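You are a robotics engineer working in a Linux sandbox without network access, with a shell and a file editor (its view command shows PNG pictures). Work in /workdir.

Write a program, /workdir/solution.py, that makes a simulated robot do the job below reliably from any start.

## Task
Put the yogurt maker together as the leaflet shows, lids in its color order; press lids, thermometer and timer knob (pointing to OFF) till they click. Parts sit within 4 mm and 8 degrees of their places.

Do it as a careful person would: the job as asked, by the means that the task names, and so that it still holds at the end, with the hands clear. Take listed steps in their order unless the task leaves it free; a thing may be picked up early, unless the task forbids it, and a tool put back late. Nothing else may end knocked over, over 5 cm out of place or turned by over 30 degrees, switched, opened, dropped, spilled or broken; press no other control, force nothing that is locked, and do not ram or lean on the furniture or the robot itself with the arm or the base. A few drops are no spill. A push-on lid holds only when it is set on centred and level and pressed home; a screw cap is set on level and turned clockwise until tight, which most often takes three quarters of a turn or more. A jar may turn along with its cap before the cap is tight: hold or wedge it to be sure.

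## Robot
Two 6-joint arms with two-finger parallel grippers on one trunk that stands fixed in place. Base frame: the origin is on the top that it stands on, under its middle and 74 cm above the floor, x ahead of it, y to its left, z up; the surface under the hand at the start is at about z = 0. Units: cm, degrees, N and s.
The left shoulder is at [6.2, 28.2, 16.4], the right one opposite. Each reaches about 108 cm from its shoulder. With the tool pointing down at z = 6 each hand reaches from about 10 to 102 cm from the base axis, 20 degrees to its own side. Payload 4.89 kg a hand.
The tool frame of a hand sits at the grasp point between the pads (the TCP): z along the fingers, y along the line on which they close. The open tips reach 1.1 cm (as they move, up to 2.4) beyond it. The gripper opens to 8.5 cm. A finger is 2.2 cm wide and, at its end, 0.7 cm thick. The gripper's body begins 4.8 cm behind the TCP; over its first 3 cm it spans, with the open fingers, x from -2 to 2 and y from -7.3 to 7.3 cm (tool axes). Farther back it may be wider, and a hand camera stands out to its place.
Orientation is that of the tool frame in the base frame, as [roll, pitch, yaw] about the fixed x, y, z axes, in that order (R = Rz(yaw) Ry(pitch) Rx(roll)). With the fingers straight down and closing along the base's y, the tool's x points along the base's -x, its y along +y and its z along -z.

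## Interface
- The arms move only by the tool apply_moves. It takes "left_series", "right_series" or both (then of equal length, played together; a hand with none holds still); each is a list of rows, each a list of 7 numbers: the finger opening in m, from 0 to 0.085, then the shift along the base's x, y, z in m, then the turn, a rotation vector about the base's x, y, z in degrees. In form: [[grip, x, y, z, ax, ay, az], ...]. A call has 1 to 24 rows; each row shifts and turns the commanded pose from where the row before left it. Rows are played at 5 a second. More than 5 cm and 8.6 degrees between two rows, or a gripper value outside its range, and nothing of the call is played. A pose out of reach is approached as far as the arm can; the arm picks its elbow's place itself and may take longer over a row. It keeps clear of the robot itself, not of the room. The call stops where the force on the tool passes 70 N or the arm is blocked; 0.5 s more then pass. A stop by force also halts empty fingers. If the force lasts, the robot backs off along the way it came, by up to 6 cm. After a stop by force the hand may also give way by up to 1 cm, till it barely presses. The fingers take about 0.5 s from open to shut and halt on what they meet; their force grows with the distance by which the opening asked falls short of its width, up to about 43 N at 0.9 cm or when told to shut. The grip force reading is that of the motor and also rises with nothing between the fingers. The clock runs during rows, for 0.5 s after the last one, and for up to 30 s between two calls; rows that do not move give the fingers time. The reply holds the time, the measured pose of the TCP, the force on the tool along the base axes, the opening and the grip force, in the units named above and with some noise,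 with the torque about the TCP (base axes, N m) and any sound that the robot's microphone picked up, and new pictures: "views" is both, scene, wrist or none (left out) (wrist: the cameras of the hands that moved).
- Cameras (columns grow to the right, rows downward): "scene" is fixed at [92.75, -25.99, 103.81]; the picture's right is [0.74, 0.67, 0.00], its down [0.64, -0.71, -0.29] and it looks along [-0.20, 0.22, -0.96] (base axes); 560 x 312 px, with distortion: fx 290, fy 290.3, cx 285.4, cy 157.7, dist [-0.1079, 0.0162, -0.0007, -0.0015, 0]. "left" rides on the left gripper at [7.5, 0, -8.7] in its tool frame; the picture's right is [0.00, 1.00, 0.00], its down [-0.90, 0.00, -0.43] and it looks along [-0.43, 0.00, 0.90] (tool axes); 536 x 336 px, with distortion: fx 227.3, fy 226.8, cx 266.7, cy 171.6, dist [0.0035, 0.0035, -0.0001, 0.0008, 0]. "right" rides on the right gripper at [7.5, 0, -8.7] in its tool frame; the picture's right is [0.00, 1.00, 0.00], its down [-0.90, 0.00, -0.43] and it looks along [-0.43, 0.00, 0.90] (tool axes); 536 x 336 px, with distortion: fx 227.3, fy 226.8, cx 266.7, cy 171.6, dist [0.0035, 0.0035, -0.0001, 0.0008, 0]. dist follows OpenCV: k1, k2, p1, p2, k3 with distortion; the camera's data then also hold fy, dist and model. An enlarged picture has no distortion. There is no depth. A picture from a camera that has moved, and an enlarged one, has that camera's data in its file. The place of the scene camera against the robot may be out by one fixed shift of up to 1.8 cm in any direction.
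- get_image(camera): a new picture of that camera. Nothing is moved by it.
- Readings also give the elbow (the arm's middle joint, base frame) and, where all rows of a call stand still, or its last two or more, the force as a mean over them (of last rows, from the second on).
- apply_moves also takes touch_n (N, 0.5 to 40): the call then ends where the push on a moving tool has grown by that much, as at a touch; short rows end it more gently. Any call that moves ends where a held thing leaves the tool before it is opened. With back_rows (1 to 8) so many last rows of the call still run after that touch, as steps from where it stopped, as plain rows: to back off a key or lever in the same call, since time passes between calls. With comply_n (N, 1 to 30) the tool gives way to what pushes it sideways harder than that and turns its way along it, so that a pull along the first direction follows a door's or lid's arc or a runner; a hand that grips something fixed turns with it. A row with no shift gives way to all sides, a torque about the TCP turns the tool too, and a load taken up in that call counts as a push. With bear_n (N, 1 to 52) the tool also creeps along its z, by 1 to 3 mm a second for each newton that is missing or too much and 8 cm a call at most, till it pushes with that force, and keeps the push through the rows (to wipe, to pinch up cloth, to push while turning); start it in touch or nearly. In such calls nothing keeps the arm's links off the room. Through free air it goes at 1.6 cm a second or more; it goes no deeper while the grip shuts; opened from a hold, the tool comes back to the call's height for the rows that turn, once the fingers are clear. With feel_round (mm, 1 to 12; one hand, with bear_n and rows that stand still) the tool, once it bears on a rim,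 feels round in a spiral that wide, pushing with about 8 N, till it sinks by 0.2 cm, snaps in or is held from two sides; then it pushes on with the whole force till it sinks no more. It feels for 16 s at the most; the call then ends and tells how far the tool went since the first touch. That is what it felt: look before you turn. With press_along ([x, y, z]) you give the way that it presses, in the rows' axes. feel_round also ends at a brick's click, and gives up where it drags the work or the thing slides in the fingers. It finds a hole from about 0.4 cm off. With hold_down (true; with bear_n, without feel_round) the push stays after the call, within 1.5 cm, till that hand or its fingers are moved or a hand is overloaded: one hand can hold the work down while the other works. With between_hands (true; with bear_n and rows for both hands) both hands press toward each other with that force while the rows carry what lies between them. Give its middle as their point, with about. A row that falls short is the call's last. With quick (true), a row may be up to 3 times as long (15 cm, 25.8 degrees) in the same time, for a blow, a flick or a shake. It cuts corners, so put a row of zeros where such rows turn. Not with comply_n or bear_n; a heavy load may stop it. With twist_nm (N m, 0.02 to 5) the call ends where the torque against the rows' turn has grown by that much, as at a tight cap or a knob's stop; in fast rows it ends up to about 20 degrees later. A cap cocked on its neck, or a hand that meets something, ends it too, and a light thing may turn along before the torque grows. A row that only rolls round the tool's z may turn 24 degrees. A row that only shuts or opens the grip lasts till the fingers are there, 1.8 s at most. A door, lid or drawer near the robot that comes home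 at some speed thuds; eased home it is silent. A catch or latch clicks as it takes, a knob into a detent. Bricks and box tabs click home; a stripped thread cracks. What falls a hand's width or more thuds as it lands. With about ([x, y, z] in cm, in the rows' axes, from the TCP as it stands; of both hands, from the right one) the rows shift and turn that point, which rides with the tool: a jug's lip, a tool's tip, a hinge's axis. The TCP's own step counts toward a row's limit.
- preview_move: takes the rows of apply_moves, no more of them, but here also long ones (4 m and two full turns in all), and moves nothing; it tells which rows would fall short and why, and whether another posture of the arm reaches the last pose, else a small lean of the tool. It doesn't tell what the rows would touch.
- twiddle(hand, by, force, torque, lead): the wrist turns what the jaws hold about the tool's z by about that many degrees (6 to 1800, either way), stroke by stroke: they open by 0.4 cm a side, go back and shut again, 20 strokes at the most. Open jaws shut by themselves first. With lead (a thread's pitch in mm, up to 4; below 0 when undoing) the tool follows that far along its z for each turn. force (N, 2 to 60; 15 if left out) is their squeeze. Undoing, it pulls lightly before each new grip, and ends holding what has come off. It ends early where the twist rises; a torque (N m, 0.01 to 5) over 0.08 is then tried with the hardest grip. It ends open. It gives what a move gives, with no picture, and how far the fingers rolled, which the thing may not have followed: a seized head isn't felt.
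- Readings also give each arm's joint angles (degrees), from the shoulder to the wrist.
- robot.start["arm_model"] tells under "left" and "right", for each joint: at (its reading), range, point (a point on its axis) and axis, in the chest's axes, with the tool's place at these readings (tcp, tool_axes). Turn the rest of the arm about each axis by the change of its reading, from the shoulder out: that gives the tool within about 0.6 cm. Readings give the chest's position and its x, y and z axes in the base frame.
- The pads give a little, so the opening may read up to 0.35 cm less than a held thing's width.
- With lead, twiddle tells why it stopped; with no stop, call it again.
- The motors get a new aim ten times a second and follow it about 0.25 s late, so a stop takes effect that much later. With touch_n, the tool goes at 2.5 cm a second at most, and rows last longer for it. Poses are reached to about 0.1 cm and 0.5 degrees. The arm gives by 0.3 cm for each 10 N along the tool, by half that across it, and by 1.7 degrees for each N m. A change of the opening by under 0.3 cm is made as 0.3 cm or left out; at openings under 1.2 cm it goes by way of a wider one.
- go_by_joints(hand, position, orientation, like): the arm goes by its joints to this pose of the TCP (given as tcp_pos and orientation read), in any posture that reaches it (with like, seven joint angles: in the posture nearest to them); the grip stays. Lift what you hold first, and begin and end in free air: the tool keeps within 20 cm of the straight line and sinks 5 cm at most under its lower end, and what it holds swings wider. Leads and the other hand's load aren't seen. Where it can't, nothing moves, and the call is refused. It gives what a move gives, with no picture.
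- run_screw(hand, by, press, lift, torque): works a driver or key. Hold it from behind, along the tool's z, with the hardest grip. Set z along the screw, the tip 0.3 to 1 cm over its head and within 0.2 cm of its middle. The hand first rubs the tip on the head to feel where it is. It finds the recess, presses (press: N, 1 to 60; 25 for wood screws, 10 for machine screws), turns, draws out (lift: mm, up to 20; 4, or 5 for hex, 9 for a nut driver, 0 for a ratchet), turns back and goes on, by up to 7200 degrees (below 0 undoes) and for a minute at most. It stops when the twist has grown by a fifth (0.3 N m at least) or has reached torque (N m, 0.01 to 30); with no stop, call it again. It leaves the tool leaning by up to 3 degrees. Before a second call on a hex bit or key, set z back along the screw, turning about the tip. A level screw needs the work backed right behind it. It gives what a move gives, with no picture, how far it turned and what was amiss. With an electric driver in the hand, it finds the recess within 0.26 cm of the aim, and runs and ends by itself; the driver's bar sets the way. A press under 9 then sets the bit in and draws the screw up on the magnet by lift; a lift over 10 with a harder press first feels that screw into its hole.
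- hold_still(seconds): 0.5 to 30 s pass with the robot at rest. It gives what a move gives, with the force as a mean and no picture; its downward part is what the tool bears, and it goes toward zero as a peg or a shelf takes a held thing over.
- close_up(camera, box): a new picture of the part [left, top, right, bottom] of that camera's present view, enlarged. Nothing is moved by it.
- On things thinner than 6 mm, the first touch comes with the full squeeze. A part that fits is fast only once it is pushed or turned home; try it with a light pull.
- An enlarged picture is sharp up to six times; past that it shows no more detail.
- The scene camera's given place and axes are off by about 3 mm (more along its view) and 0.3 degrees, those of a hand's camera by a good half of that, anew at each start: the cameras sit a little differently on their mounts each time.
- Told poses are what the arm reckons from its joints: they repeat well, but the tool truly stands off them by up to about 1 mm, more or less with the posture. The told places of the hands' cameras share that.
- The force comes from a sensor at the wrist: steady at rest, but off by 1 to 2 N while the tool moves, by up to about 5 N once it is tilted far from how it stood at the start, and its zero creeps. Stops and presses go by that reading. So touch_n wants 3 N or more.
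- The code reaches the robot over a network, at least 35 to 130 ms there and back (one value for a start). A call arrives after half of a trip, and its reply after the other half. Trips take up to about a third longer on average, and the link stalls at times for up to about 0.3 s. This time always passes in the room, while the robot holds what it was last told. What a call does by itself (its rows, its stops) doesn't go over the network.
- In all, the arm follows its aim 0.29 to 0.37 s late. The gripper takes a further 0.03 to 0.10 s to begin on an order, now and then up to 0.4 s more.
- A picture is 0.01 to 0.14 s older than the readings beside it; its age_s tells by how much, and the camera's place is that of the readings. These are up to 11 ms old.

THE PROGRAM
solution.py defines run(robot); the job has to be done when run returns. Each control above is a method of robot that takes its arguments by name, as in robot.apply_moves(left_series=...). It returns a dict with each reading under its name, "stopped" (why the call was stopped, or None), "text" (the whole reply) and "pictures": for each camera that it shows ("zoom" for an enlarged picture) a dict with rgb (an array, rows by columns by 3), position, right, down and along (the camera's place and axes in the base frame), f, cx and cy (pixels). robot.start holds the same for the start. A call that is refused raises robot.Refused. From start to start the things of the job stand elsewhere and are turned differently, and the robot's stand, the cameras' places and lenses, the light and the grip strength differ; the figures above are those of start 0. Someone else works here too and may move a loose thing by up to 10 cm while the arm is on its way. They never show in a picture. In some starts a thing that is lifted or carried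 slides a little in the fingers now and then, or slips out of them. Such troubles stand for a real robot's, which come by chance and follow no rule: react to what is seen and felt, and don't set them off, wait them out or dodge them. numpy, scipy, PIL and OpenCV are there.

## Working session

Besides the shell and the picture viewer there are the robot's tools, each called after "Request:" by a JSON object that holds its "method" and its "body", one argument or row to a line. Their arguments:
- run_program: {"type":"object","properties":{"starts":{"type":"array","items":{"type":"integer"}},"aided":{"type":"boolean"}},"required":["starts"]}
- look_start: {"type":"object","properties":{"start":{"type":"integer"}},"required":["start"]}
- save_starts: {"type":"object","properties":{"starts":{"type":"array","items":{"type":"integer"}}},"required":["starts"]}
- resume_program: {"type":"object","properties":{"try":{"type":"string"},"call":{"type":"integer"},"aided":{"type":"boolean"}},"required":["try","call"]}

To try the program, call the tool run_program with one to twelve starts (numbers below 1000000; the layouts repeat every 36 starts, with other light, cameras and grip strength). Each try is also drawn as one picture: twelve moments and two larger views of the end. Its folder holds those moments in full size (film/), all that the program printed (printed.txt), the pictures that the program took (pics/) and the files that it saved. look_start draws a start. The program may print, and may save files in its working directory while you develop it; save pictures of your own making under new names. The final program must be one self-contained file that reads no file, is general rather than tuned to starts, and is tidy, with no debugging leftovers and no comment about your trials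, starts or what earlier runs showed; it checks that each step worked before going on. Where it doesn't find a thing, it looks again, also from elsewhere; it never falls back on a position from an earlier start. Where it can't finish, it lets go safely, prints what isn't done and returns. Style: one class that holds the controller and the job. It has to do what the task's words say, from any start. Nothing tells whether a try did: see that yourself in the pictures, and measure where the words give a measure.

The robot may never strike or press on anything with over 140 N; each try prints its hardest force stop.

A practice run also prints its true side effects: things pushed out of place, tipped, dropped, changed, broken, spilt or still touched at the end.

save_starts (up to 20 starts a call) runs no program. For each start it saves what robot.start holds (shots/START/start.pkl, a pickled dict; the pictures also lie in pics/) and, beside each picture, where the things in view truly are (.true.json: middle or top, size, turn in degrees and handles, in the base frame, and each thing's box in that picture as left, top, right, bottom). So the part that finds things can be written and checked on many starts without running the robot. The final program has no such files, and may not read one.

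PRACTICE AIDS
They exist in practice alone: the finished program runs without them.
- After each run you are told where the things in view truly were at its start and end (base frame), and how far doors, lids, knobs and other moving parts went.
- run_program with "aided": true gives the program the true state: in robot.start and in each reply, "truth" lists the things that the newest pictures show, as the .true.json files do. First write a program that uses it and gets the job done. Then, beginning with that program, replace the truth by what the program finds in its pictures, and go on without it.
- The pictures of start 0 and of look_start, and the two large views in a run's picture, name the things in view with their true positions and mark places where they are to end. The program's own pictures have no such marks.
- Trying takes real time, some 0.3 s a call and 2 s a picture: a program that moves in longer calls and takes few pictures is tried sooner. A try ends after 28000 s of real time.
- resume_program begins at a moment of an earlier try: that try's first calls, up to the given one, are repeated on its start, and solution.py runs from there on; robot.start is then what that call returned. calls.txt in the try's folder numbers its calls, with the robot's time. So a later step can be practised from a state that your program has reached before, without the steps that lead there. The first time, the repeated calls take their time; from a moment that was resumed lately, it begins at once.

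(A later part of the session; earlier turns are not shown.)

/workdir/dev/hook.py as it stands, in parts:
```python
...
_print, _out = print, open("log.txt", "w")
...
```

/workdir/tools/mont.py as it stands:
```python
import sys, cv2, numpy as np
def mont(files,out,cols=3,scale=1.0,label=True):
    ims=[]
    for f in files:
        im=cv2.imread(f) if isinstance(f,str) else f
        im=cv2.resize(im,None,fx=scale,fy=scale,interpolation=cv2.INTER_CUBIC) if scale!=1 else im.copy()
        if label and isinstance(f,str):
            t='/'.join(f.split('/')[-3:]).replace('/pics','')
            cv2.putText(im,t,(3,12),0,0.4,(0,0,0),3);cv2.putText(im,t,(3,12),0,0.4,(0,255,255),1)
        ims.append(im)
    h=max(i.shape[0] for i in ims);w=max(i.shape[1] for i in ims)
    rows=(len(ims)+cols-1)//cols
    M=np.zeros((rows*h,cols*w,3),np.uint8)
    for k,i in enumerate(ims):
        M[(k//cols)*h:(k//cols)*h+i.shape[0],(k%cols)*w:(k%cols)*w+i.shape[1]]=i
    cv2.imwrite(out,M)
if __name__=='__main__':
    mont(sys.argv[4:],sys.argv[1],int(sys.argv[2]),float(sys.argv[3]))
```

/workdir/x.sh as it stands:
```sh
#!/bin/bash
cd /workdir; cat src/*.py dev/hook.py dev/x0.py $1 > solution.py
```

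Request:
{"method": "run_program", "body": {
  "starts": [3,5,14,17,20,27],
  "aided": true
}}

```text
start 3: the program ran to its end; ended at 2017 s after 863 calls; force stops 0; side effects: yog jar0 on the floor; picture: runs/038_start3/film.png
truly, at the start (base frame, cm): yogurt maker base middle [49.6, -7.0, 2.9], turned 90.0 degrees; jar rack middle [39.6, -34.7, 2.8], turned 93.0 degrees; yogurt jar middle [60.3, -41.5, 3.9], turned 93.0 degrees; yogurt jar middle [52.5, -41.9, 3.9], turned 93.0 degrees; yogurt jar middle [60.0, -33.7, 3.9], turned 93.0 degrees; yogurt jar middle [52.1, -34.0, 3.9], turned 93.0 degrees; yogurt jar middle [59.6, -25.8, 3.9], turned 93.0 degrees; yogurt jar middle [51.7, -26.1, 3.9], turned 93.0 degrees; clear cover middle [39.0, 21.9, 4.4], turned 91.0 degrees; red jar lid middle [51.9, 21.0, 1.1], turned 91.0 degrees; red jar lid middle [59.6, 29.1, 1.1], turned 91.0 degrees; yellow jar lid middle [59.8, 13.1, 1.1], turned 91.0 degrees; yellow jar lid middle [51.8, 29.0, 1.1], turned 91.0 degrees; blue jar lid middle [59.7, 21.1, 1.1], turned 91.0 degrees; blue jar lid middle [52.0, 13.0, 1.1], turned 91.0 degrees; dial thermometer middle [56.9, 35.9, 3.4], turned 91.0 degrees
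truly, at the end (base frame, cm): yogurt maker base middle [49.6, -7.0, 2.9], turned 90.0 degrees; jar rack middle [47.4, -7.0, 4.5], turned 90.0 degrees; yogurt jar middle [68.1, -23.7, -71.6], turned -70.0 degrees; yogurt jar middle [43.5, -7.0, 5.6], turned 93.0 degrees; yogurt jar middle [51.3, -7.0, 5.6], turned 179.0 degrees; yogurt jar middle [51.3, 0.2, 5.6], turned 163.0 degrees; yogurt jar middle [43.5, 0.1, 5.6], turned 93.0 degrees; yogurt jar middle [43.5, -14.1, 5.6], turned -149.0 degrees; clear cover middle [39.0, 21.9, 4.4], turned 91.0 degrees; red jar lid middle [51.9, 21.0, 1.1], turned 91.0 degrees; red jar lid middle [59.6, 29.1, 1.1], turned 91.0 degrees; yellow jar lid middle [59.8, 13.1, 1.1], turned 91.0 degrees; yellow jar lid middle [51.8, 29.0, 1.1], turned 91.0 degrees; blue jar lid middle [59.7, 21.1, 1.1], turned 91.0 degrees; blue jar lid middle [52.0, 13.0, 1.1], turned 91.0 degrees; dial thermometer middle [56.9, 35.9, 3.4], turned 91.0 degrees
STAGED drop c99 with 0 fitted
Trying again: the jar slipped out of the fingers
NOT SIGHTED jar c116
NOT SIGHTED jar c123
ORACLE at [-2.67 -4.4   6.7 ] tilt 90 match 0.71
Trying again: something is in the hand's way
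HEARD c237 497.7 ['heard: thud']
STAGED drop c237 with 1 fitted
Trying again: the jar slipped out of the fingers
STAGED drop c295 with 2 fitted
Trying again: the jar slipped out of the fingers
NOT SIGHTED jar c319
NOT SIGHTED jar c326
HEARD c364 777.8 ['heard: thud']
STAGED drop c364 with 3 fitted
Trying again: the jar slipped out of the fingers
NOT SIGHTED jar c388
NOT SIGHTED jar c395
NOT SIGHTED jar c402
ORACLE at [-6.97 -4.91  6.2 ] tilt 43 match 0.86
STAGED drop c553 with 4 fitted
Trying again: the jar slipped out of the fingers
NOT SIGHTED jar c649
Trying again: the jar is not where it was
NOT SIGHTED jar c666
NOT SIGHTED jar c673
NOT SIGHTED jar c717
NOT SIGHTED jar c724
NOT SIGHTED jar c774
NOT SIGHTED jar c781
NOT SIGHTED jar c788
NOT SIGHTED jar c795
NOT SIGHTED jar c839
NOT SIGHTED jar c846
Not finished: the jars do not stay in the rack. Not fitted: jar, jar, jar, jar, jar, cover, red lid, red lid, yellow lid, yellow lid, blue lid, blue lid, thermometer.

start 5: the program ran to its end; ended at 1156 s after 551 calls; force stops 0; side effects: none; picture: runs/038_start5/film.png
truly, at the start (base frame, cm): yogurt maker base middle [58.5, 4.9, 2.9], turned 93.0 degrees; jar rack middle [49.2, -26.9, 2.8], turned 96.0 degrees; yogurt jar middle [71.5, -31.4, 3.9], turned -142.0 degrees; yogurt jar middle [62.5, -33.3, 3.9], turned 96.0 degrees; yogurt jar middle [68.0, -24.0, 3.9], turned 13.0 degrees; yogurt jar middle [61.6, -25.5, 3.9], turned 96.0 degrees; yogurt jar middle [68.6, -16.8, 3.9], turned 96.0 degrees; yogurt jar middle [60.8, -17.6, 3.9], turned 96.0 degrees; clear cover middle [49.3, 32.0, 4.4], turned 90.0 degrees; red jar lid middle [62.2, 31.0, 1.1], turned 90.0 degrees; red jar lid middle [70.0, 39.0, 1.1], turned 90.0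 degrees; yellow jar lid middle [70.0, 23.0, 1.1], turned 90.0 degrees; yellow jar lid middle [62.2, 39.0, 1.1], turned 90.0 degrees; blue jar lid middle [70.0, 31.0, 1.1], turned 90.0 degrees; blue jar lid middle [62.2, 23.0, 1.1], turned 90.0 degrees; dial thermometer middle [67.3, 45.8, 3.4], turned 90.0 degrees
truly, at the end (base frame, cm): yogurt maker base middle [58.5, 4.9, 2.9], turned 93.0 degrees; jar rack middle [56.4, 5.0, 4.5], turned 93.0 degrees; yogurt jar middle [52.9, -2.4, 5.6], turned 0.0 degrees; yogurt jar middle [60.3, 5.1, 5.6], turned 96.0 degrees; yogurt jar middle [60.7, -2.0, 5.6], turned -76.0 degrees; yogurt jar middle [52.5, 4.7, 5.6], turned 75.0 degrees; yogurt jar middle [60.0, 12.3, 5.6], turned 151.0 degrees; yogurt jar middle [52.1, 11.9, 5.6], turned 59.0 degrees; clear cover middle [49.3, 32.0, 4.4], turned 90.0 degrees; red jar lid middle [62.2, 31.0, 1.1], turned 90.0 degrees; red jar lid middle [70.0, 39.0, 1.1], turned 90.0 degrees; yellow jar lid middle [70.0, 23.0, 1.1], turned 90.0 degrees; yellow jar lid middle [62.2, 39.0, 1.1], turned 90.0 degrees; blue jar lid middle [70.0, 31.0, 1.1], turned 90.0 degrees; blue jar lid middle [62.2, 23.0, 1.1], turned 90.0 degrees; dial thermometer middle [67.3, 45.8, 3.4], turned 90.0 degrees
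STAGED drop c110 with 0 fitted
Trying again: the jar slipped out of the fingers
ORACLE at [-6.44 -0.64  7.8 ] tilt 0 match 0.77
STAGED drop c168 with 1 fitted
Trying again: the jar slipped out of the fingers
NOT SIGHTED jar c185
ORACLE at [-3.79 -8.28  9.1 ] tilt 0 match 0.75
HEARD c233 453.1 ['heard: thud']
STAGED drop c233 with 2 fitted
Trying again: the jar slipped out of the fingers
HEARD c285 551.6 ['heard: thud']
STAGED drop c285 with 3 fitted
Trying again: the jar slipped out of the fingers
STAGED drop c337 with 4 fitted
Trying again: the jar slipped out of the fingers
STOP c399 816.0 stopped in row 4 (right hand): the held thing left the tool; the commanded pose is now the measured one
Trying again: the jar slipped out of the fingers
Not finished: practice ends here. Not fitted: cover, red lid, red lid, yellow lid, yellow lid, blue lid, blue lid, thermometer.

start 14: the program ran to its end; ended at 1476 s after 743 calls; force stops 0; side effects: none; picture: runs/038_start14/film.png
truly, at the start (base frame, cm): yogurt maker base middle [60.5, 4.4, 2.9], turned 87.0 degrees; jar rack middle [48.6, -23.2, 2.8], turned 90.0 degrees; yogurt jar middle [69.1, -30.9, 3.9], turned 90.0 degrees; yogurt jar middle [61.2, -30.9, 3.9], turned 90.0 degrees; yogurt jar middle [69.0, -23.0, 3.9], turned 90.0 degrees; yogurt jar middle [61.1, -23.0, 3.9], turned 90.0 degrees; yogurt jar middle [69.0, -15.1, 3.9], turned 90.0 degrees; yogurt jar middle [60.4, -16.5, 3.9], turned -2.0 degrees; clear cover middle [49.1, 32.9, 4.4], turned 93.0 degrees; red jar lid middle [62.1, 32.6, 1.1], turned 93.0 degrees; red jar lid middle [69.4, 41.0, 1.1], turned 93.0 degrees; yellow jar lid middle [70.3, 25.1, 1.1], turned 93.0 degrees; yellow jar lid middle [61.6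, 40.6, 1.1], turned 93.0 degrees; blue jar lid middle [69.9, 33.0, 1.1], turned 93.0 degrees; blue jar lid middle [62.5, 24.6, 1.1], turned 93.0 degrees; dial thermometer middle [63.3, 47.3, 2.2], turned -143.0 degrees
truly, at the end (base frame, cm): yogurt maker base middle [60.5, 4.4, 2.9], turned 87.0 degrees; jar rack middle [58.2, 4.7, 4.5], turned -94.0 degrees; yogurt jar middle [61.7, -2.7, 5.6], turned 40.0 degrees; yogurt jar middle [53.9, -2.2, 5.6], turned 81.0 degrees; yogurt jar middle [54.4, 4.9, 5.6], turned 130.0 degrees; yogurt jar middle [62.7, 11.6, 5.6], turned 145.0 degrees; yogurt jar middle [54.8, 12.1, 5.6], turned 85.0 degrees; yogurt jar middle [62.4, 4.7, 5.6], turned -15.0 degrees; clear cover middle [49.1, 32.9, 4.4], turned 93.0 degrees; red jar lid middle [62.1, 32.6, 1.1], turned 93.0 degrees; red jar lid middle [69.4, 41.0, 1.1], turned 93.0 degrees; yellow jar lid middle [70.3, 25.1, 1.1], turned 93.0 degrees; yellow jar lid middle [61.6, 40.6, 1.1], turned 93.0 degrees; blue jar lid middle [69.9, 33.0, 1.1], turned 93.0 degrees; blue jar lid middle [62.5, 24.6, 1.1], turned 93.0 degrees; dial thermometer middle [63.3, 47.3, 2.2], turned -143.0 degrees
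STAGED drop c105 with 0 fitted
Trying again: the jar slipped out of the fingers
ORACLE at [-7.43 -4.44  5.9 ] tilt 56 match 0.70
Trying again: a pose is out of reach
Trying again: the jar is not where it was
STAGED drop c235 with 1 fitted
Trying again: the jar slipped out of the fingers
ORACLE at [ 0.67 -4.05  5.9 ] tilt 54 match 0.69
STAGED drop c354 with 2 fitted
Trying again: the jar slipped out of the fingers
NOT SIGHTED jar c371
NOT SIGHTED jar c378
ORACLE at [-6.42  4.26  6.  ] tilt 52 match 0.68
Trying again: a pose is out of reach
HEARD c522 1035.7 ['heard: thud']
STAGED drop c522 with 3 fitted
Trying again: the jar slipped out of the fingers
ORACLE at [-14.44   0.69   4.5 ] tilt 3 match 0.79
STAGED drop c606 with 4 fitted
Trying again: the jar slipped out of the fingers
NOT SIGHTED jar c623
ORACLE at [-5.35 -2.52  6.8 ] tilt 90 match 0.65
Not finished: practice ends here. Not fitted: cover, red lid, red lid, yellow lid, yellow lid, blue lid, blue lid, thermometer.

start 17: the program ran to its end; ended at 1760 s after 835 calls; force stops 0; side effects: none; picture: runs/038_start17/film.png
truly, at the start (base frame, cm): yogurt maker base middle [52.0, 8.9, 2.9], turned -4.0 degrees; jar rack middle [39.5, -20.3, 2.8], turned 97.0 degrees; yogurt jar middle [60.4, -24.7, 3.9], turned 10.0 degrees; yogurt jar middle [52.9, -26.5, 3.9], turned 97.0 degrees; yogurt jar middle [59.8, -17.7, 3.9], turned 97.0 degrees; yogurt jar middle [51.9, -18.7, 3.9], turned 97.0 degrees; yogurt jar middle [58.8, -9.9, 3.9], turned 97.0 degrees; yogurt jar middle [50.7, -9.8, 3.9], turned 24.0 degrees; clear cover middle [39.3, 37.0, 4.4], turned 90.0 degrees; red jar lid middle [52.2, 36.0, 1.1], turned 90.0 degrees; red jar lid middle [60.0, 44.0, 1.1], turned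 90.0 degrees; yellow jar lid middle [60.0, 28.0, 1.1], turned 90.0 degrees; yellow jar lid middle [52.2, 44.0, 1.1], turned 90.0 degrees; blue jar lid middle [60.0, 36.0, 1.1], turned 90.0 degrees; blue jar lid middle [52.2, 28.0, 1.1], turned 90.0 degrees; dial thermometer middle [57.3, 50.8, 3.4], turned 90.0 degrees
truly, at the end (base frame, cm): yogurt maker base middle [52.1, 8.9, 2.9], turned -4.0 degrees; jar rack middle [52.3, 11.0, 4.5], turned 176.0 degrees; yogurt jar middle [51.9, 7.1, 5.6], turned -15.0 degrees; yogurt jar middle [59.7, 14.4, 5.6], turned 137.0 degrees; yogurt jar middle [44.8, 7.7, 5.6], turned 110.0 degrees; yogurt jar middle [52.6, 14.8, 5.6], turned 129.0 degrees; yogurt jar middle [45.5, 15.4, 5.6], turned 78.0 degrees; yogurt jar middle [59.2, 6.7, 5.6], turned 21.0 degrees; clear cover middle [39.4, 37.0, 4.4], turned 90.0 degrees; red jar lid middle [52.3, 36.0, 1.1], turned 90.0 degrees; red jar lid middle [60.1, 44.0, 1.1], turned 90.0 degrees; yellow jar lid middle [60.1, 28.0, 1.1], turned 90.0 degrees; yellow jar lid middle [52.3, 44.0, 1.1], turned 90.0 degrees; blue jar lid middle [60.1, 36.0, 1.1], turned 90.0 degrees; blue jar lid middle [52.3, 28.0, 1.1], turned 90.0 degrees; dial thermometer middle [57.4, 50.8, 3.4], turned 90.0 degrees
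STAGED drop c108 with 0 fitted
Trying again: the jar slipped out of the fingers
STAGED drop c165 with 1 fitted
Trying again: the jar slipped out of the fingers
STAGED drop c228 with 2 fitted
Trying again: the jar slipped out of the fingers
NOT SIGHTED jar c259
NOT SIGHTED jar c266
ORACLE at [ 6.21 -4.15  6.2 ] tilt 46 match 0.69
Trying again: something is in the hand's way
HEARD c448 899.7 ['heard: thud']
STAGED drop c448 with 3 fitted
Trying again: the jar slipped out of the fingers
STOP c523 1076.1 stopped in row 15 (right hand): the arm was blocked (forearm on something outside); the commanded pose is now the measured one
Trying again: something is in the hand's way
STAGED drop c679 with 4 fitted
Trying again: the jar slipped out of the fingers
NOT SIGHTED jar c703
Not finished: practice ends here. Not fitted: cover, red lid, red lid, yellow lid, yellow lid, blue lid, blue lid, thermometer.

start 20: the program ran to its end; ended at 1094 s after 563 calls; force stops 0; side effects: none; picture: runs/038_start20/film.png
truly, at the start (base frame, cm): yogurt maker base middle [66.2, -1.9, 2.9], turned 88.0 degrees; jar rack middle [54.6, -29.1, 2.8], turned 89.0 degrees; yogurt jar middle [75.0, -37.1, 3.9], turned 89.0 degrees; yogurt jar middle [67.1, -37.1, 3.9], turned 89.0 degrees; yogurt jar middle [75.0, -29.2, 3.9], turned 89.0 degrees; yogurt jar middle [67.1, -29.2, 3.9], turned 89.0 degrees; yogurt jar middle [75.1, -21.3, 3.9], turned 89.0 degrees; yogurt jar middle [67.6, -20.2, 3.9], turned 8.0 degrees; clear cover middle [54.3, 27.0, 4.4], turned 90.0 degrees; red jar lid middle [67.2, 26.0, 1.1], turned 90.0 degrees; red jar lid middle [75.0, 34.0, 1.1], turned 90.0 degrees; yellow jar lid middle [75.0, 18.0, 1.1], turned 90.0 degrees;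 yellow jar lid middle [67.2, 34.0, 1.1], turned 90.0 degrees; blue jar lid middle [75.0, 26.0, 1.1], turned 90.0 degrees; blue jar lid middle [67.2, 18.0, 1.1], turned 90.0 degrees; dial thermometer middle [72.3, 40.8, 3.4], turned 90.0 degrees
truly, at the end (base frame, cm): yogurt maker base middle [66.2, -1.9, 2.9], turned 88.0 degrees; jar rack middle [63.9, -1.8, 4.5], turned 87.0 degrees; yogurt jar middle [59.7, -8.7, 5.6], turned 124.0 degrees; yogurt jar middle [67.5, -9.1, 5.6], turned -93.0 degrees; yogurt jar middle [67.8, -2.1, 5.6], turned 73.0 degrees; yogurt jar middle [60.0, -1.6, 5.6], turned 50.0 degrees; yogurt jar middle [68.2, 5.2, 5.6], turned 25.0 degrees; yogurt jar middle [60.5, 5.6, 5.6], turned -120.0 degrees; clear cover middle [54.3, 27.0, 4.4], turned 90.0 degrees; red jar lid middle [67.2, 26.0, 1.1], turned 90.0 degrees; red jar lid middle [75.0, 34.0, 1.1], turned 90.0 degrees; yellow jar lid middle [75.0, 18.0, 1.1], turned 90.0 degrees; yellow jar lid middle [67.2, 34.0, 1.1], turned 90.0 degrees; blue jar lid middle [75.0, 26.0, 1.1], turned 90.0 degrees; blue jar lid middle [67.2, 18.0, 1.1], turned 90.0 degrees; dial thermometer middle [72.3, 40.8, 3.4], turned 90.0 degrees
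STAGED drop c108 with 0 fitted
Trying again: the jar slipped out of the fingers
ORACLE at [-6.61 -0.8   6.7 ] tilt 90 match 0.60
STAGED drop c208 with 1 fitted
Trying again: the jar slipped out of the fingers
ORACLE at [-0.21 -3.24  5.9 ] tilt 56 match 0.67
STAGED drop c319 with 2 fitted
Trying again: the jar slipped out of the fingers
ORACLE at [-6.93 -0.51  7.8 ] tilt 0 match 0.75
HEARD c397 772.1 ['heard: thud']
STAGED drop c397 with 3 fitted
Trying again: the jar slipped out of the fingers
HEARD c442 846.3 ['heard: thud']
STAGED drop c442 with 4 fitted
Trying again: the jar slipped out of the fingers
Not finished: practice ends here. Not fitted: cover, red lid, red lid, yellow lid, yellow lid, blue lid, blue lid, thermometer.

start 27: the program ran to its end; ended at 1476 s after 716 calls; force stops 0; side effects: none; picture: runs/038_start27/film.png
truly, at the start (base frame, cm): yogurt maker base middle [65.3, -1.6, 2.9], turned 87.0 degrees; jar rack middle [53.7, -31.0, 2.8], turned 91.0 degrees; yogurt jar middle [74.2, -38.5, 3.9], turned 91.0 degrees; yogurt jar middle [66.3, -38.6, 3.9], turned 91.0 degrees; yogurt jar middle [74.1, -30.6, 3.9], turned 91.0 degrees; yogurt jar middle [66.2, -30.7, 3.9], turned 91.0 degrees; yogurt jar middle [74.0, -22.7, 3.9], turned 91.0 degrees; yogurt jar middle [66.1, -22.8, 3.9], turned 91.0 degrees; clear cover middle [54.3, 27.0, 4.4], turned 90.0 degrees; red jar lid middle [67.2, 26.0, 1.1], turned 90.0 degrees; red jar lid middle [75.0, 34.0, 1.1], turned 90.0 degrees; yellow jar lid middle [75.0, 18.0, 1.1], turned 90.0 degrees; yellow jar lid middle [67.2, 34.0, 1.1], turned 90.0 degrees; blue jar lid middle [75.0, 26.0, 1.1], turned 90.0 degrees; blue jar lid middle [67.2, 18.0, 1.1], turned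 90.0 degrees; dial thermometer middle [72.3, 40.8, 3.4], turned 90.0 degrees
truly, at the end (base frame, cm): yogurt maker base middle [65.3, -1.6, 2.9], turned 87.0 degrees; jar rack middle [63.2, -1.3, 4.5], turned -93.0 degrees; yogurt jar middle [67.1, -1.6, 5.6], turned 90.0 degrees; yogurt jar middle [58.9, -8.3, 5.6], turned -42.0 degrees; yogurt jar middle [59.4, -1.1, 5.6], turned 132.0 degrees; yogurt jar middle [66.8, -8.6, 5.6], turned -141.0 degrees; yogurt jar middle [67.5, 5.7, 5.6], turned -148.0 degrees; yogurt jar middle [59.6, 6.0, 5.6], turned 60.0 degrees; clear cover middle [54.3, 27.0, 4.4], turned 90.0 degrees; red jar lid middle [67.2, 26.0, 1.1], turned 90.0 degrees; red jar lid middle [75.0, 34.0, 1.1], turned 90.0 degrees; yellow jar lid middle [75.0, 18.0, 1.1], turned 90.0 degrees; yellow jar lid middle [67.2, 34.0, 1.1], turned 90.0 degrees; blue jar lid middle [75.0, 26.0, 1.1], turned 90.0 degrees; blue jar lid middle [67.2, 18.0, 1.1], turned 90.0 degrees; dial thermometer middle [72.3, 40.8, 3.4], turned 90.0 degrees
STAGED drop c115 with 0 fitted
Trying again: the jar slipped out of the fingers
ORACLE at [ 1.13 -4.44  6.3 ] tilt 72 match 0.71
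HEARD c219 398.5 ['heard: thud']
STAGED drop c219 with 1 fitted
Trying again: the jar slipped out of the fingers
NOT SIGHTED jar c236
NOT SIGHTED jar c243
NOT SIGHTED jar c250
ORACLE at [-14.61 -10.39   4.1 ] tilt 28 match 0.87
STAGED drop c311 with 2 fitted
Trying again: the jar slipped out of the fingers
NOT SIGHTED jar c328
NOT SIGHTED jar c335
NOT SIGHTED jar c342
NOT SIGHTED jar c349
ORACLE at [-16.24  -1.25   3.4 ] tilt 65 match 0.78
STAGED drop c410 with 3 fitted
Trying again: the jar slipped out of the fingers
STOP c493 988.4 stopped in row 16 (right hand): the arm was blocked (forearm on something outside); the commanded pose is now the measured one
Trying again: something is in the hand's way
NOT SIGHTED jar c521
HEARD c577 1191.7 ['heard: thud']
STAGED drop c577 with 4 fitted
Trying again: the jar slipped out of the fingers
NOT SIGHTED jar c601
NOT SIGHTED jar c608
Not finished: practice ends here. Not fitted: cover, red lid, red lid, yellow lid, yellow lid, blue lid, blue lid, thermometer.
```

```bash
cd /workdir; for r in 3 14 17 27; do echo == $r; grep -v "^  #" runs/038_start$r/log.txt | grep -B7 -A2 -E "hand's way|out of reach" | cut -c1-160; done; grep -h "TAKE jar.*lean 45" runs/03[78]*/log.txt | wc -l
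```

```text
== 3
ORACLE at [-2.67 -4.4   6.7 ] tilt 90 match 0.71
TAKE jar c144 t=302.7 yaw -86 lean 0 room 0.50
  gap 4.64 held [-5.59 -0.04  1.59]
  c160 sink left -0.02 F [-0.3, 0.4, 1.3] T [-0.04, -0.03, 0.02]
TAKE jar c168 t=351.7 yaw 90 lean 45 room 4.92
  gap 4.76 held [2.53 0.04 3.73]
  c178 feel in travel left 7.10 F [1.0, -1.7, -2.8]
Trying again: something is in the hand's way
  c181 sink left 0.01 F [-1.3, 1.1, 1.0] T [-0.18, -0.23, 0.17]
TAKE jar c203 t=445.1 yaw -40 lean 0 room 1.35
== 14
ORACLE at [-7.43 -4.44  5.9 ] tilt 56 match 0.70
TAKE jar c136 t=269.3 yaw -4 lean 17 room 0.70
  gap 4.62 held [ 5.29 -0.03  3.33]
  c151 sink left -0.04 F [0.8, 0.1, 1.0] T [0.07, 0.04, -0.03]
TAKE jar c160 t=319.4 yaw 90 lean 45 room 3.64
  gap 4.62 held [2.5  0.1  3.84]
  c171 sink left -0.02 F [-1.1, 1.5, 0.0] T [-0.16, -0.03, -0.18]
Trying again: a pose is out of reach
TAKE jar c186 t=376.4 yaw -40 lean 0 room 1.26
  gap 4.73 held [-0.01 -0.07  5.91]
--
ORACLE at [-6.42  4.26  6.  ] tilt 52 match 0.68
TAKE jar c399 t=796.5 yaw -90 lean 19 room 0.35
  gap 4.79 held [-5.25 -0.05  3.41]
  c415 sink left 0.18 F [1.0, -0.9, 1.2] T [0.17, 0.11, -0.05]
TAKE jar c423 t=843.5 yaw 90 lean 45 room 4.70
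  gap 4.79 held [2.5  0.08 3.89]
  c438 sink left 0.00 F [-0.8, 1.6, 0.2] T [-0.14, -0.09, -0.16]
Trying again: a pose is out of reach
DONE jar c475 t=956.4 in base [ 7.19 -4.02  2.19]
DONE jar c483 t=975.2 in base [7.28 3.95 2.17]
== 17
ORACLE at [ 6.21 -4.15  6.2 ] tilt 46 match 0.69
TAKE jar c287 t=553.9 yaw -1 lean 23 room 0.36
  gap 4.81 held [-5.21  0.06  3.8 ]
  c297 sink left 0.15 F [1.9, 0.0, 2.7] T [0.18, 0.23, -0.1]
TAKE jar c305 t=594.1 yaw 92 lean 45 room 5.93
  gap 4.71 held [ 2.66 -0.04  3.82]
  c319 feel in travel left 9.00 F [2.4, -1.3, 2.4]
Trying again: something is in the hand's way
  c322 sink left -0.01 F [4.4, -1.5, 5.1] T [0.54, 0.41, -0.38]
DONE jar c369 t=750.6 in base [-7.02  3.85  2.21]
--
TAKE jar c486 t=998.3 yaw 66 lean 0 room 1.30
  gap 4.71 held [-3.61 -0.03  1.6 ]
  c501 sink left 0.67 F [0.9, 0.8, 1.3] T [-0.14, 0.08, -0.01]
TAKE jar c509 t=1044.8 yaw 89 lean 45 room 7.10
  gap 4.65 held [ 2.41 -0.03  3.88]
STOP c523 1076.1 stopped in row 15 (right hand): the arm was blocked (forearm on something outside); the commanded pose is now the measured one
  c523 feel in travel left 4.62 F [3.2, -1.3, 1.6]
Trying again: something is in the hand's way
  c526 sink left 0.03 F [5.1, -0.6, 4.6] T [0.53, 0.51, -0.51]
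TAKE jar c566 t=1192.4 yaw -83 lean 0 room 5.40
== 27
TAKE jar c460 t=915.7 yaw 84 lean 13 room 1.58
  gap 4.68 held [-3.44 -0.03  2.31]
  c471 sink left 0.66 F [0.2, 0.9, -0.2] T [-0.1, 0.05, -0.01]
TAKE jar c479 t=957.4 yaw 90 lean 45 room 4.76
  gap 4.64 held [ 2.36 -0.07  3.95]
STOP c493 988.4 stopped in row 16 (right hand): the arm was blocked (forearm on something outside); the commanded pose is now the measured one
  c493 feel in travel left 4.72 F [0.8, -0.2, -1.1]
Trying again: something is in the hand's way
  c496 sink left 0.03 F [0.0, 1.3, -0.4] T [-0.28, 0.04, 0.0]
NOT SIGHTED jar c521
32
```

```bash
cd /workdir; sed -n '488,495p' runs/038_start27/calls.txt | cut -c1-300; ls runs/038_start27/ runs/038_start27/film | head -40; sed -n '518,524p' runs/038_start17/calls.txt | cut -c1-300
```

```text
488 975.7 s apply_moves
489 977.7 s apply_moves
490 977.8 s close_up
491 979.5 s apply_moves
492 983.9 s apply_moves
493 988.4 s apply_moves
494 992.8 s apply_moves
495 998.2 s apply_moves
runs/038_start27/:
calls.txt
film
film.png
log.pkl
log.txt
pics
printed.txt
sets.pkl
solution.py
states.pkl

runs/038_start27/film:
00_0s.png
01_57s.png
02_92s.png
03_143s.png
04_204s.png
05_344s.png
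06_484s.png
07_706s.png
08_828s.png
09_1033s.png
10_1210s.png
11_1476s.png
518 1063.6 s apply_moves
519 1065.6 s apply_moves
520 1065.7 s close_up
521 1067.4 s apply_moves
522 1071.8 s apply_moves
523 1076.1 s apply_moves
524 1080.5 s apply_moves
```

```bash
cd /workdir; cat > dev/r1.py <<'E'

def run(robot):
    r = robot.start
    for k in ("right_tcp_pos", "right_orientation", "right_joint angles", "right_elbow", "right_wrist_force"): _print(k, r.get(k))
    _print(r.get("arm_model", {}).get("right"))
    p = robot.get_image(camera="scene")["pictures"]["scene"]
    robot.close_up(camera="scene", box=[100, 60, 380, 260])
    robot.get_image(camera="right")
E
./x.sh dev/r1.py
```

```text
(no output)
```

Request:
{"method": "resume_program", "body": {
  "try": "038_start27",
  "call": 493,
  "aided": true
}}

```text
start 27: the program ran to its end; ended at 989 s after 3 calls; force stops 0; side effects: yog jar3 is still touched; picture: runs/039_start27/film.png
truly, at the start (base frame, cm): yogurt maker base middle [65.3, -1.6, 2.9], turned 87.0 degrees; jar rack middle [53.7, -31.0, 2.8], turned 91.0 degrees; yogurt jar middle [74.2, -38.5, 3.9], turned 91.0 degrees; yogurt jar middle [66.3, -38.6, 3.9], turned 91.0 degrees; yogurt jar middle [74.1, -30.6, 3.9], turned 91.0 degrees; yogurt jar middle [66.2, -30.7, 3.9], turned 91.0 degrees; yogurt jar middle [74.0, -22.7, 3.9], turned 91.0 degrees; yogurt jar middle [66.1, -22.8, 3.9], turned 91.0 degrees; clear cover middle [54.3, 27.0, 4.4], turned 90.0 degrees; red jar lid middle [67.2, 26.0, 1.1], turned 90.0 degrees; red jar lid middle [75.0, 34.0, 1.1], turned 90.0 degrees; yellow jar lid middle [75.0, 18.0, 1.1], turned 90.0 degrees; yellow jar lid middle [67.2, 34.0, 1.1], turned 90.0 degrees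; blue jar lid middle [75.0, 26.0, 1.1], turned 90.0 degrees; blue jar lid middle [67.2, 18.0, 1.1], turned 90.0 degrees; dial thermometer middle [72.3, 40.8, 3.4], turned 90.0 degrees
truly, at the end (base frame, cm): yogurt maker base middle [65.3, -1.6, 2.9], turned 87.0 degrees; jar rack middle [63.2, -1.3, 4.5], turned -93.0 degrees; yogurt jar middle [67.1, -1.6, 5.6], turned 90.0 degrees; yogurt jar middle [66.1, -28.5, 2.9], turned -30.0 degrees; yogurt jar middle [59.4, -1.2, 5.6], turned 132.0 degrees; yogurt jar middle [72.2, -44.3, 10.1], turned -105.0 degrees; yogurt jar middle [67.5, 5.7, 5.6], turned -148.0 degrees; yogurt jar middle [59.6, 6.0, 5.6], turned 60.0 degrees; clear cover middle [54.3, 27.0, 4.4], turned 90.0 degrees; red jar lid middle [67.2, 26.0, 1.1], turned 90.0 degrees; red jar lid middle [75.0, 34.0, 1.1], turned 90.0 degrees; yellow jar lid middle [75.0, 18.0, 1.1], turned 90.0 degrees; yellow jar lid middle [67.2, 34.0, 1.1], turned 90.0 degrees; blue jar lid middle [75.0, 26.0, 1.1], turned 90.0 degrees; blue jar lid middle [67.2, 18.0, 1.1], turned 90.0 degrees; dial thermometer middle [72.3, 40.8, 3.4], turned 90.0 degrees
right_tcp_pos [71.36, -44.83, 11.23]
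right_orientation [-179.7, 42.8, -149.5]
right_joint angles [-27.1, 24.0, 0.0, 117.6, 168.2, 55.2, -49.0]
right_elbow [21.7, -49.19, 55.2]
right_wrist_force [0.8, -0.2, -1.1]
{'at': [17.35, 9.38, 0.0, 93.2, 102.6, 89.96, 17.4], 'range': [[-170.0, 170.0], [-95.0, 112.0], [0.0, 0.0], [2.0, 164.0], [-66.0, 273.0], [-170.0, 170.0], [-175.0, 175.0]], 'point': [[6.0, -42.0, 0.0], [1.88, -28.83, 0.0], [1.88, -28.83, 0.0], [12.4, -39.27, 41.94], [48.92, -27.86, 33.4], [45.13, -15.73, 33.4], [54.68, -12.74, 23.4]], 'axis': [[0.0, 0.0, 1.0], [-0.2982, 0.9545, 0.0], [0.0, 0.0, 0.0], [-0.2982, 0.9545, 0.0], [0.2982, -0.9545, 0.0], [-0.9545, -0.2982, -0.0004], [0.0001, 0.0008, -1.0]], 'slides': [False, False, False, False, False, False, False], 'tcp': [54.68, -12.73, 9.2], 'tool_axes': [[-1.0, 0.0009, -0.0001], [0.0009, 1.0, 0.0008], [0.0001, 0.0008, -1.0]]}
```

```bash
cd /workdir; ls runs/039_start27/pics runs/039_start27/film; python3 tools/mont.py v/a.png 2 1.5 $(ls runs/039_start27/pics/*.png | tail -3) $(ls runs/039_start27/film/*.png | tail -1)
```

```text
runs/039_start27/film:
00_0s.png
01_44s.png
02_81s.png
03_115s.png
04_160s.png
05_242s.png
06_344s.png
07_484s.png
08_668s.png
09_786s.png
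10_923s.png
11_989s.png

runs/039_start27/pics:
550_scene.json
550_scene.png
551_zoom.json
551_zoom.png
552_right.json
552_right.png
```

View /workdir/v/a.png

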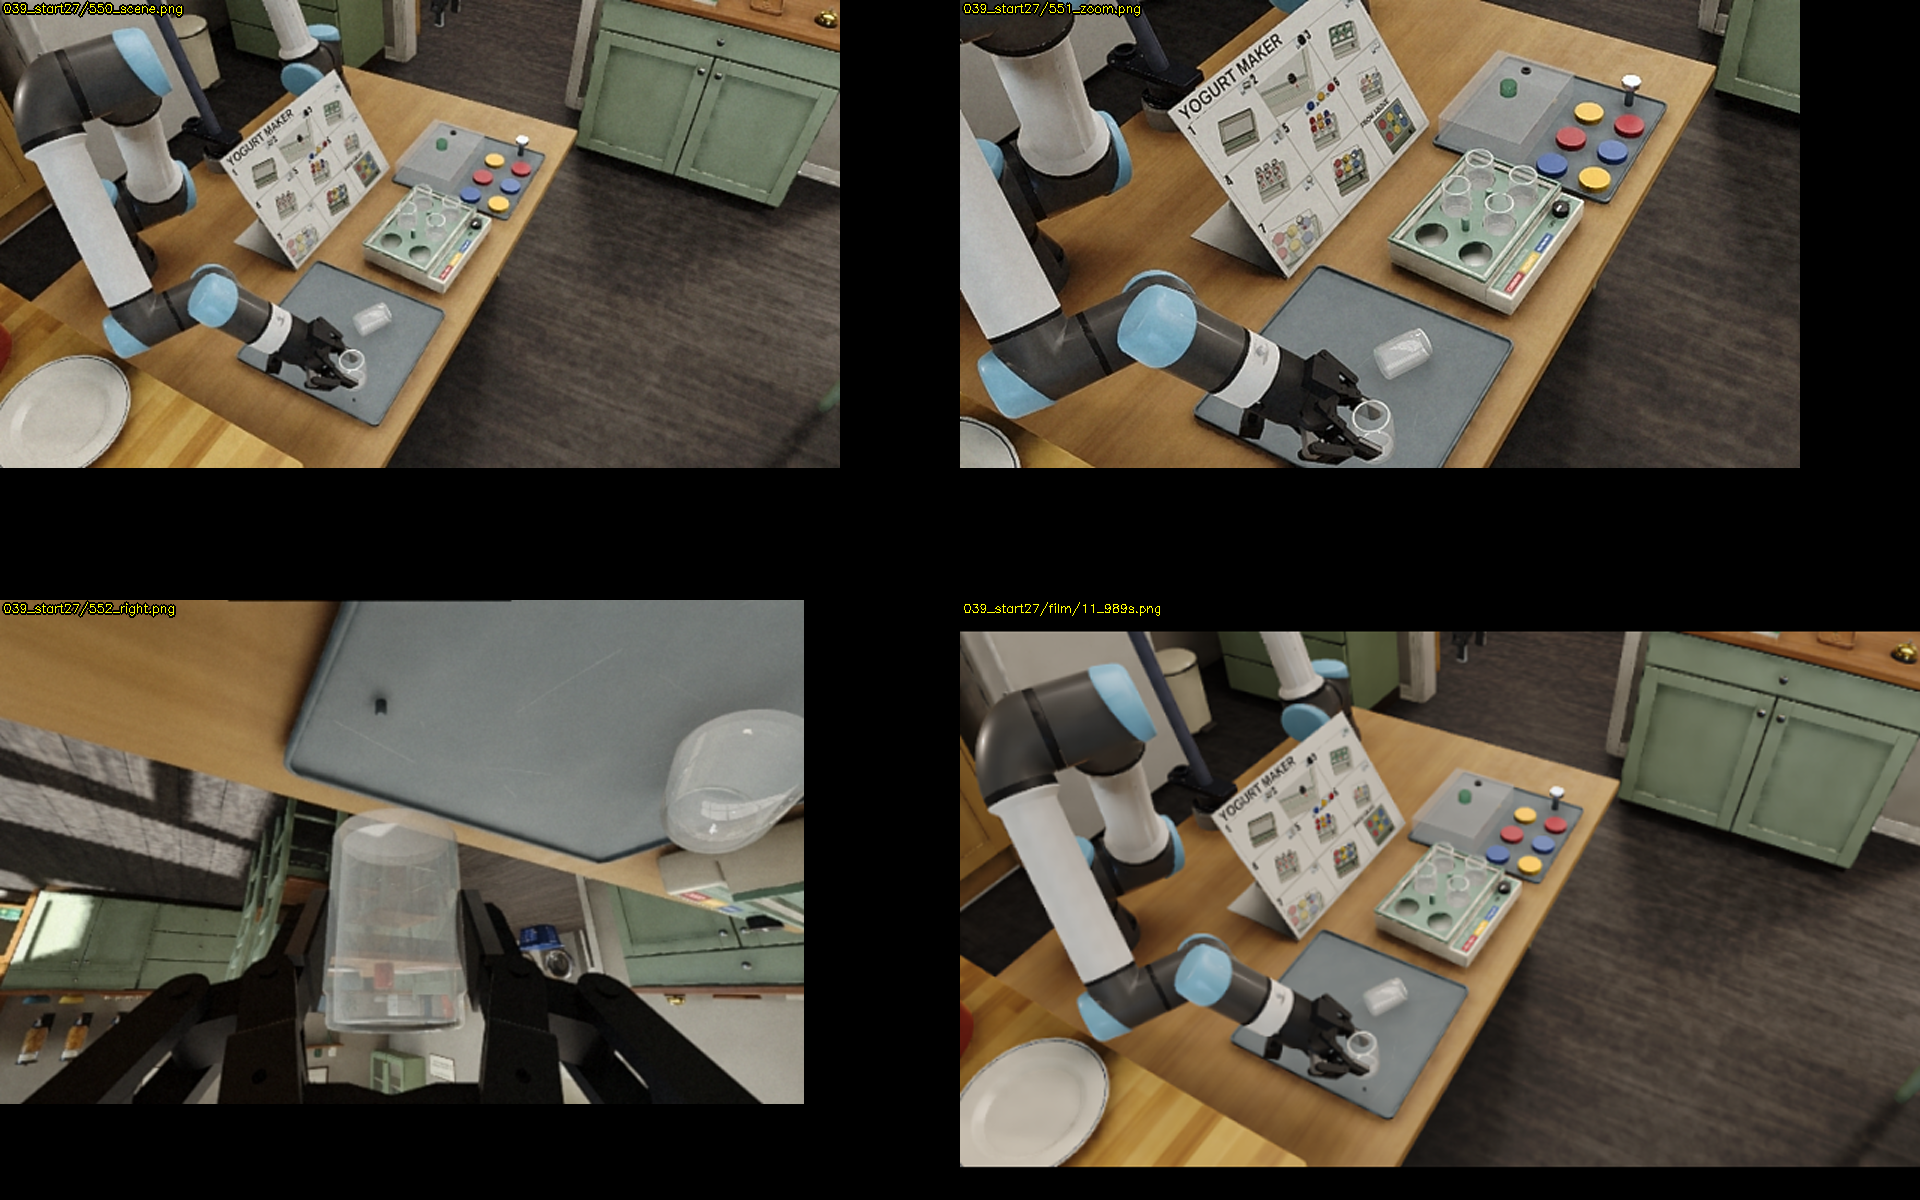

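```bash
cd /workdir; ls shots | tr '\n' ' '; ls shots/3 shots/3/pics; python3 tools/mont.py v/a.png 4 0.85 $(for s in 0 3 5 8 12 14 17 20 24 27 29 33; do ls shots/$s/pics/*scene.png; done)
```

```text
0 1 10 11 12 13 14 15 16 17 19 2 20 21 22 23 24 25 26 27 28 29 3 30 31 32 33 34 35 36 37 4 5 53 54 6 7 8 9 shots/3:
pics
start.pkl

shots/3/pics:
000_left.json
000_left.png
000_left.true.json
000_right.json
000_right.png
000_right.true.json
000_scene.json
000_scene.png
000_scene.true.json
```

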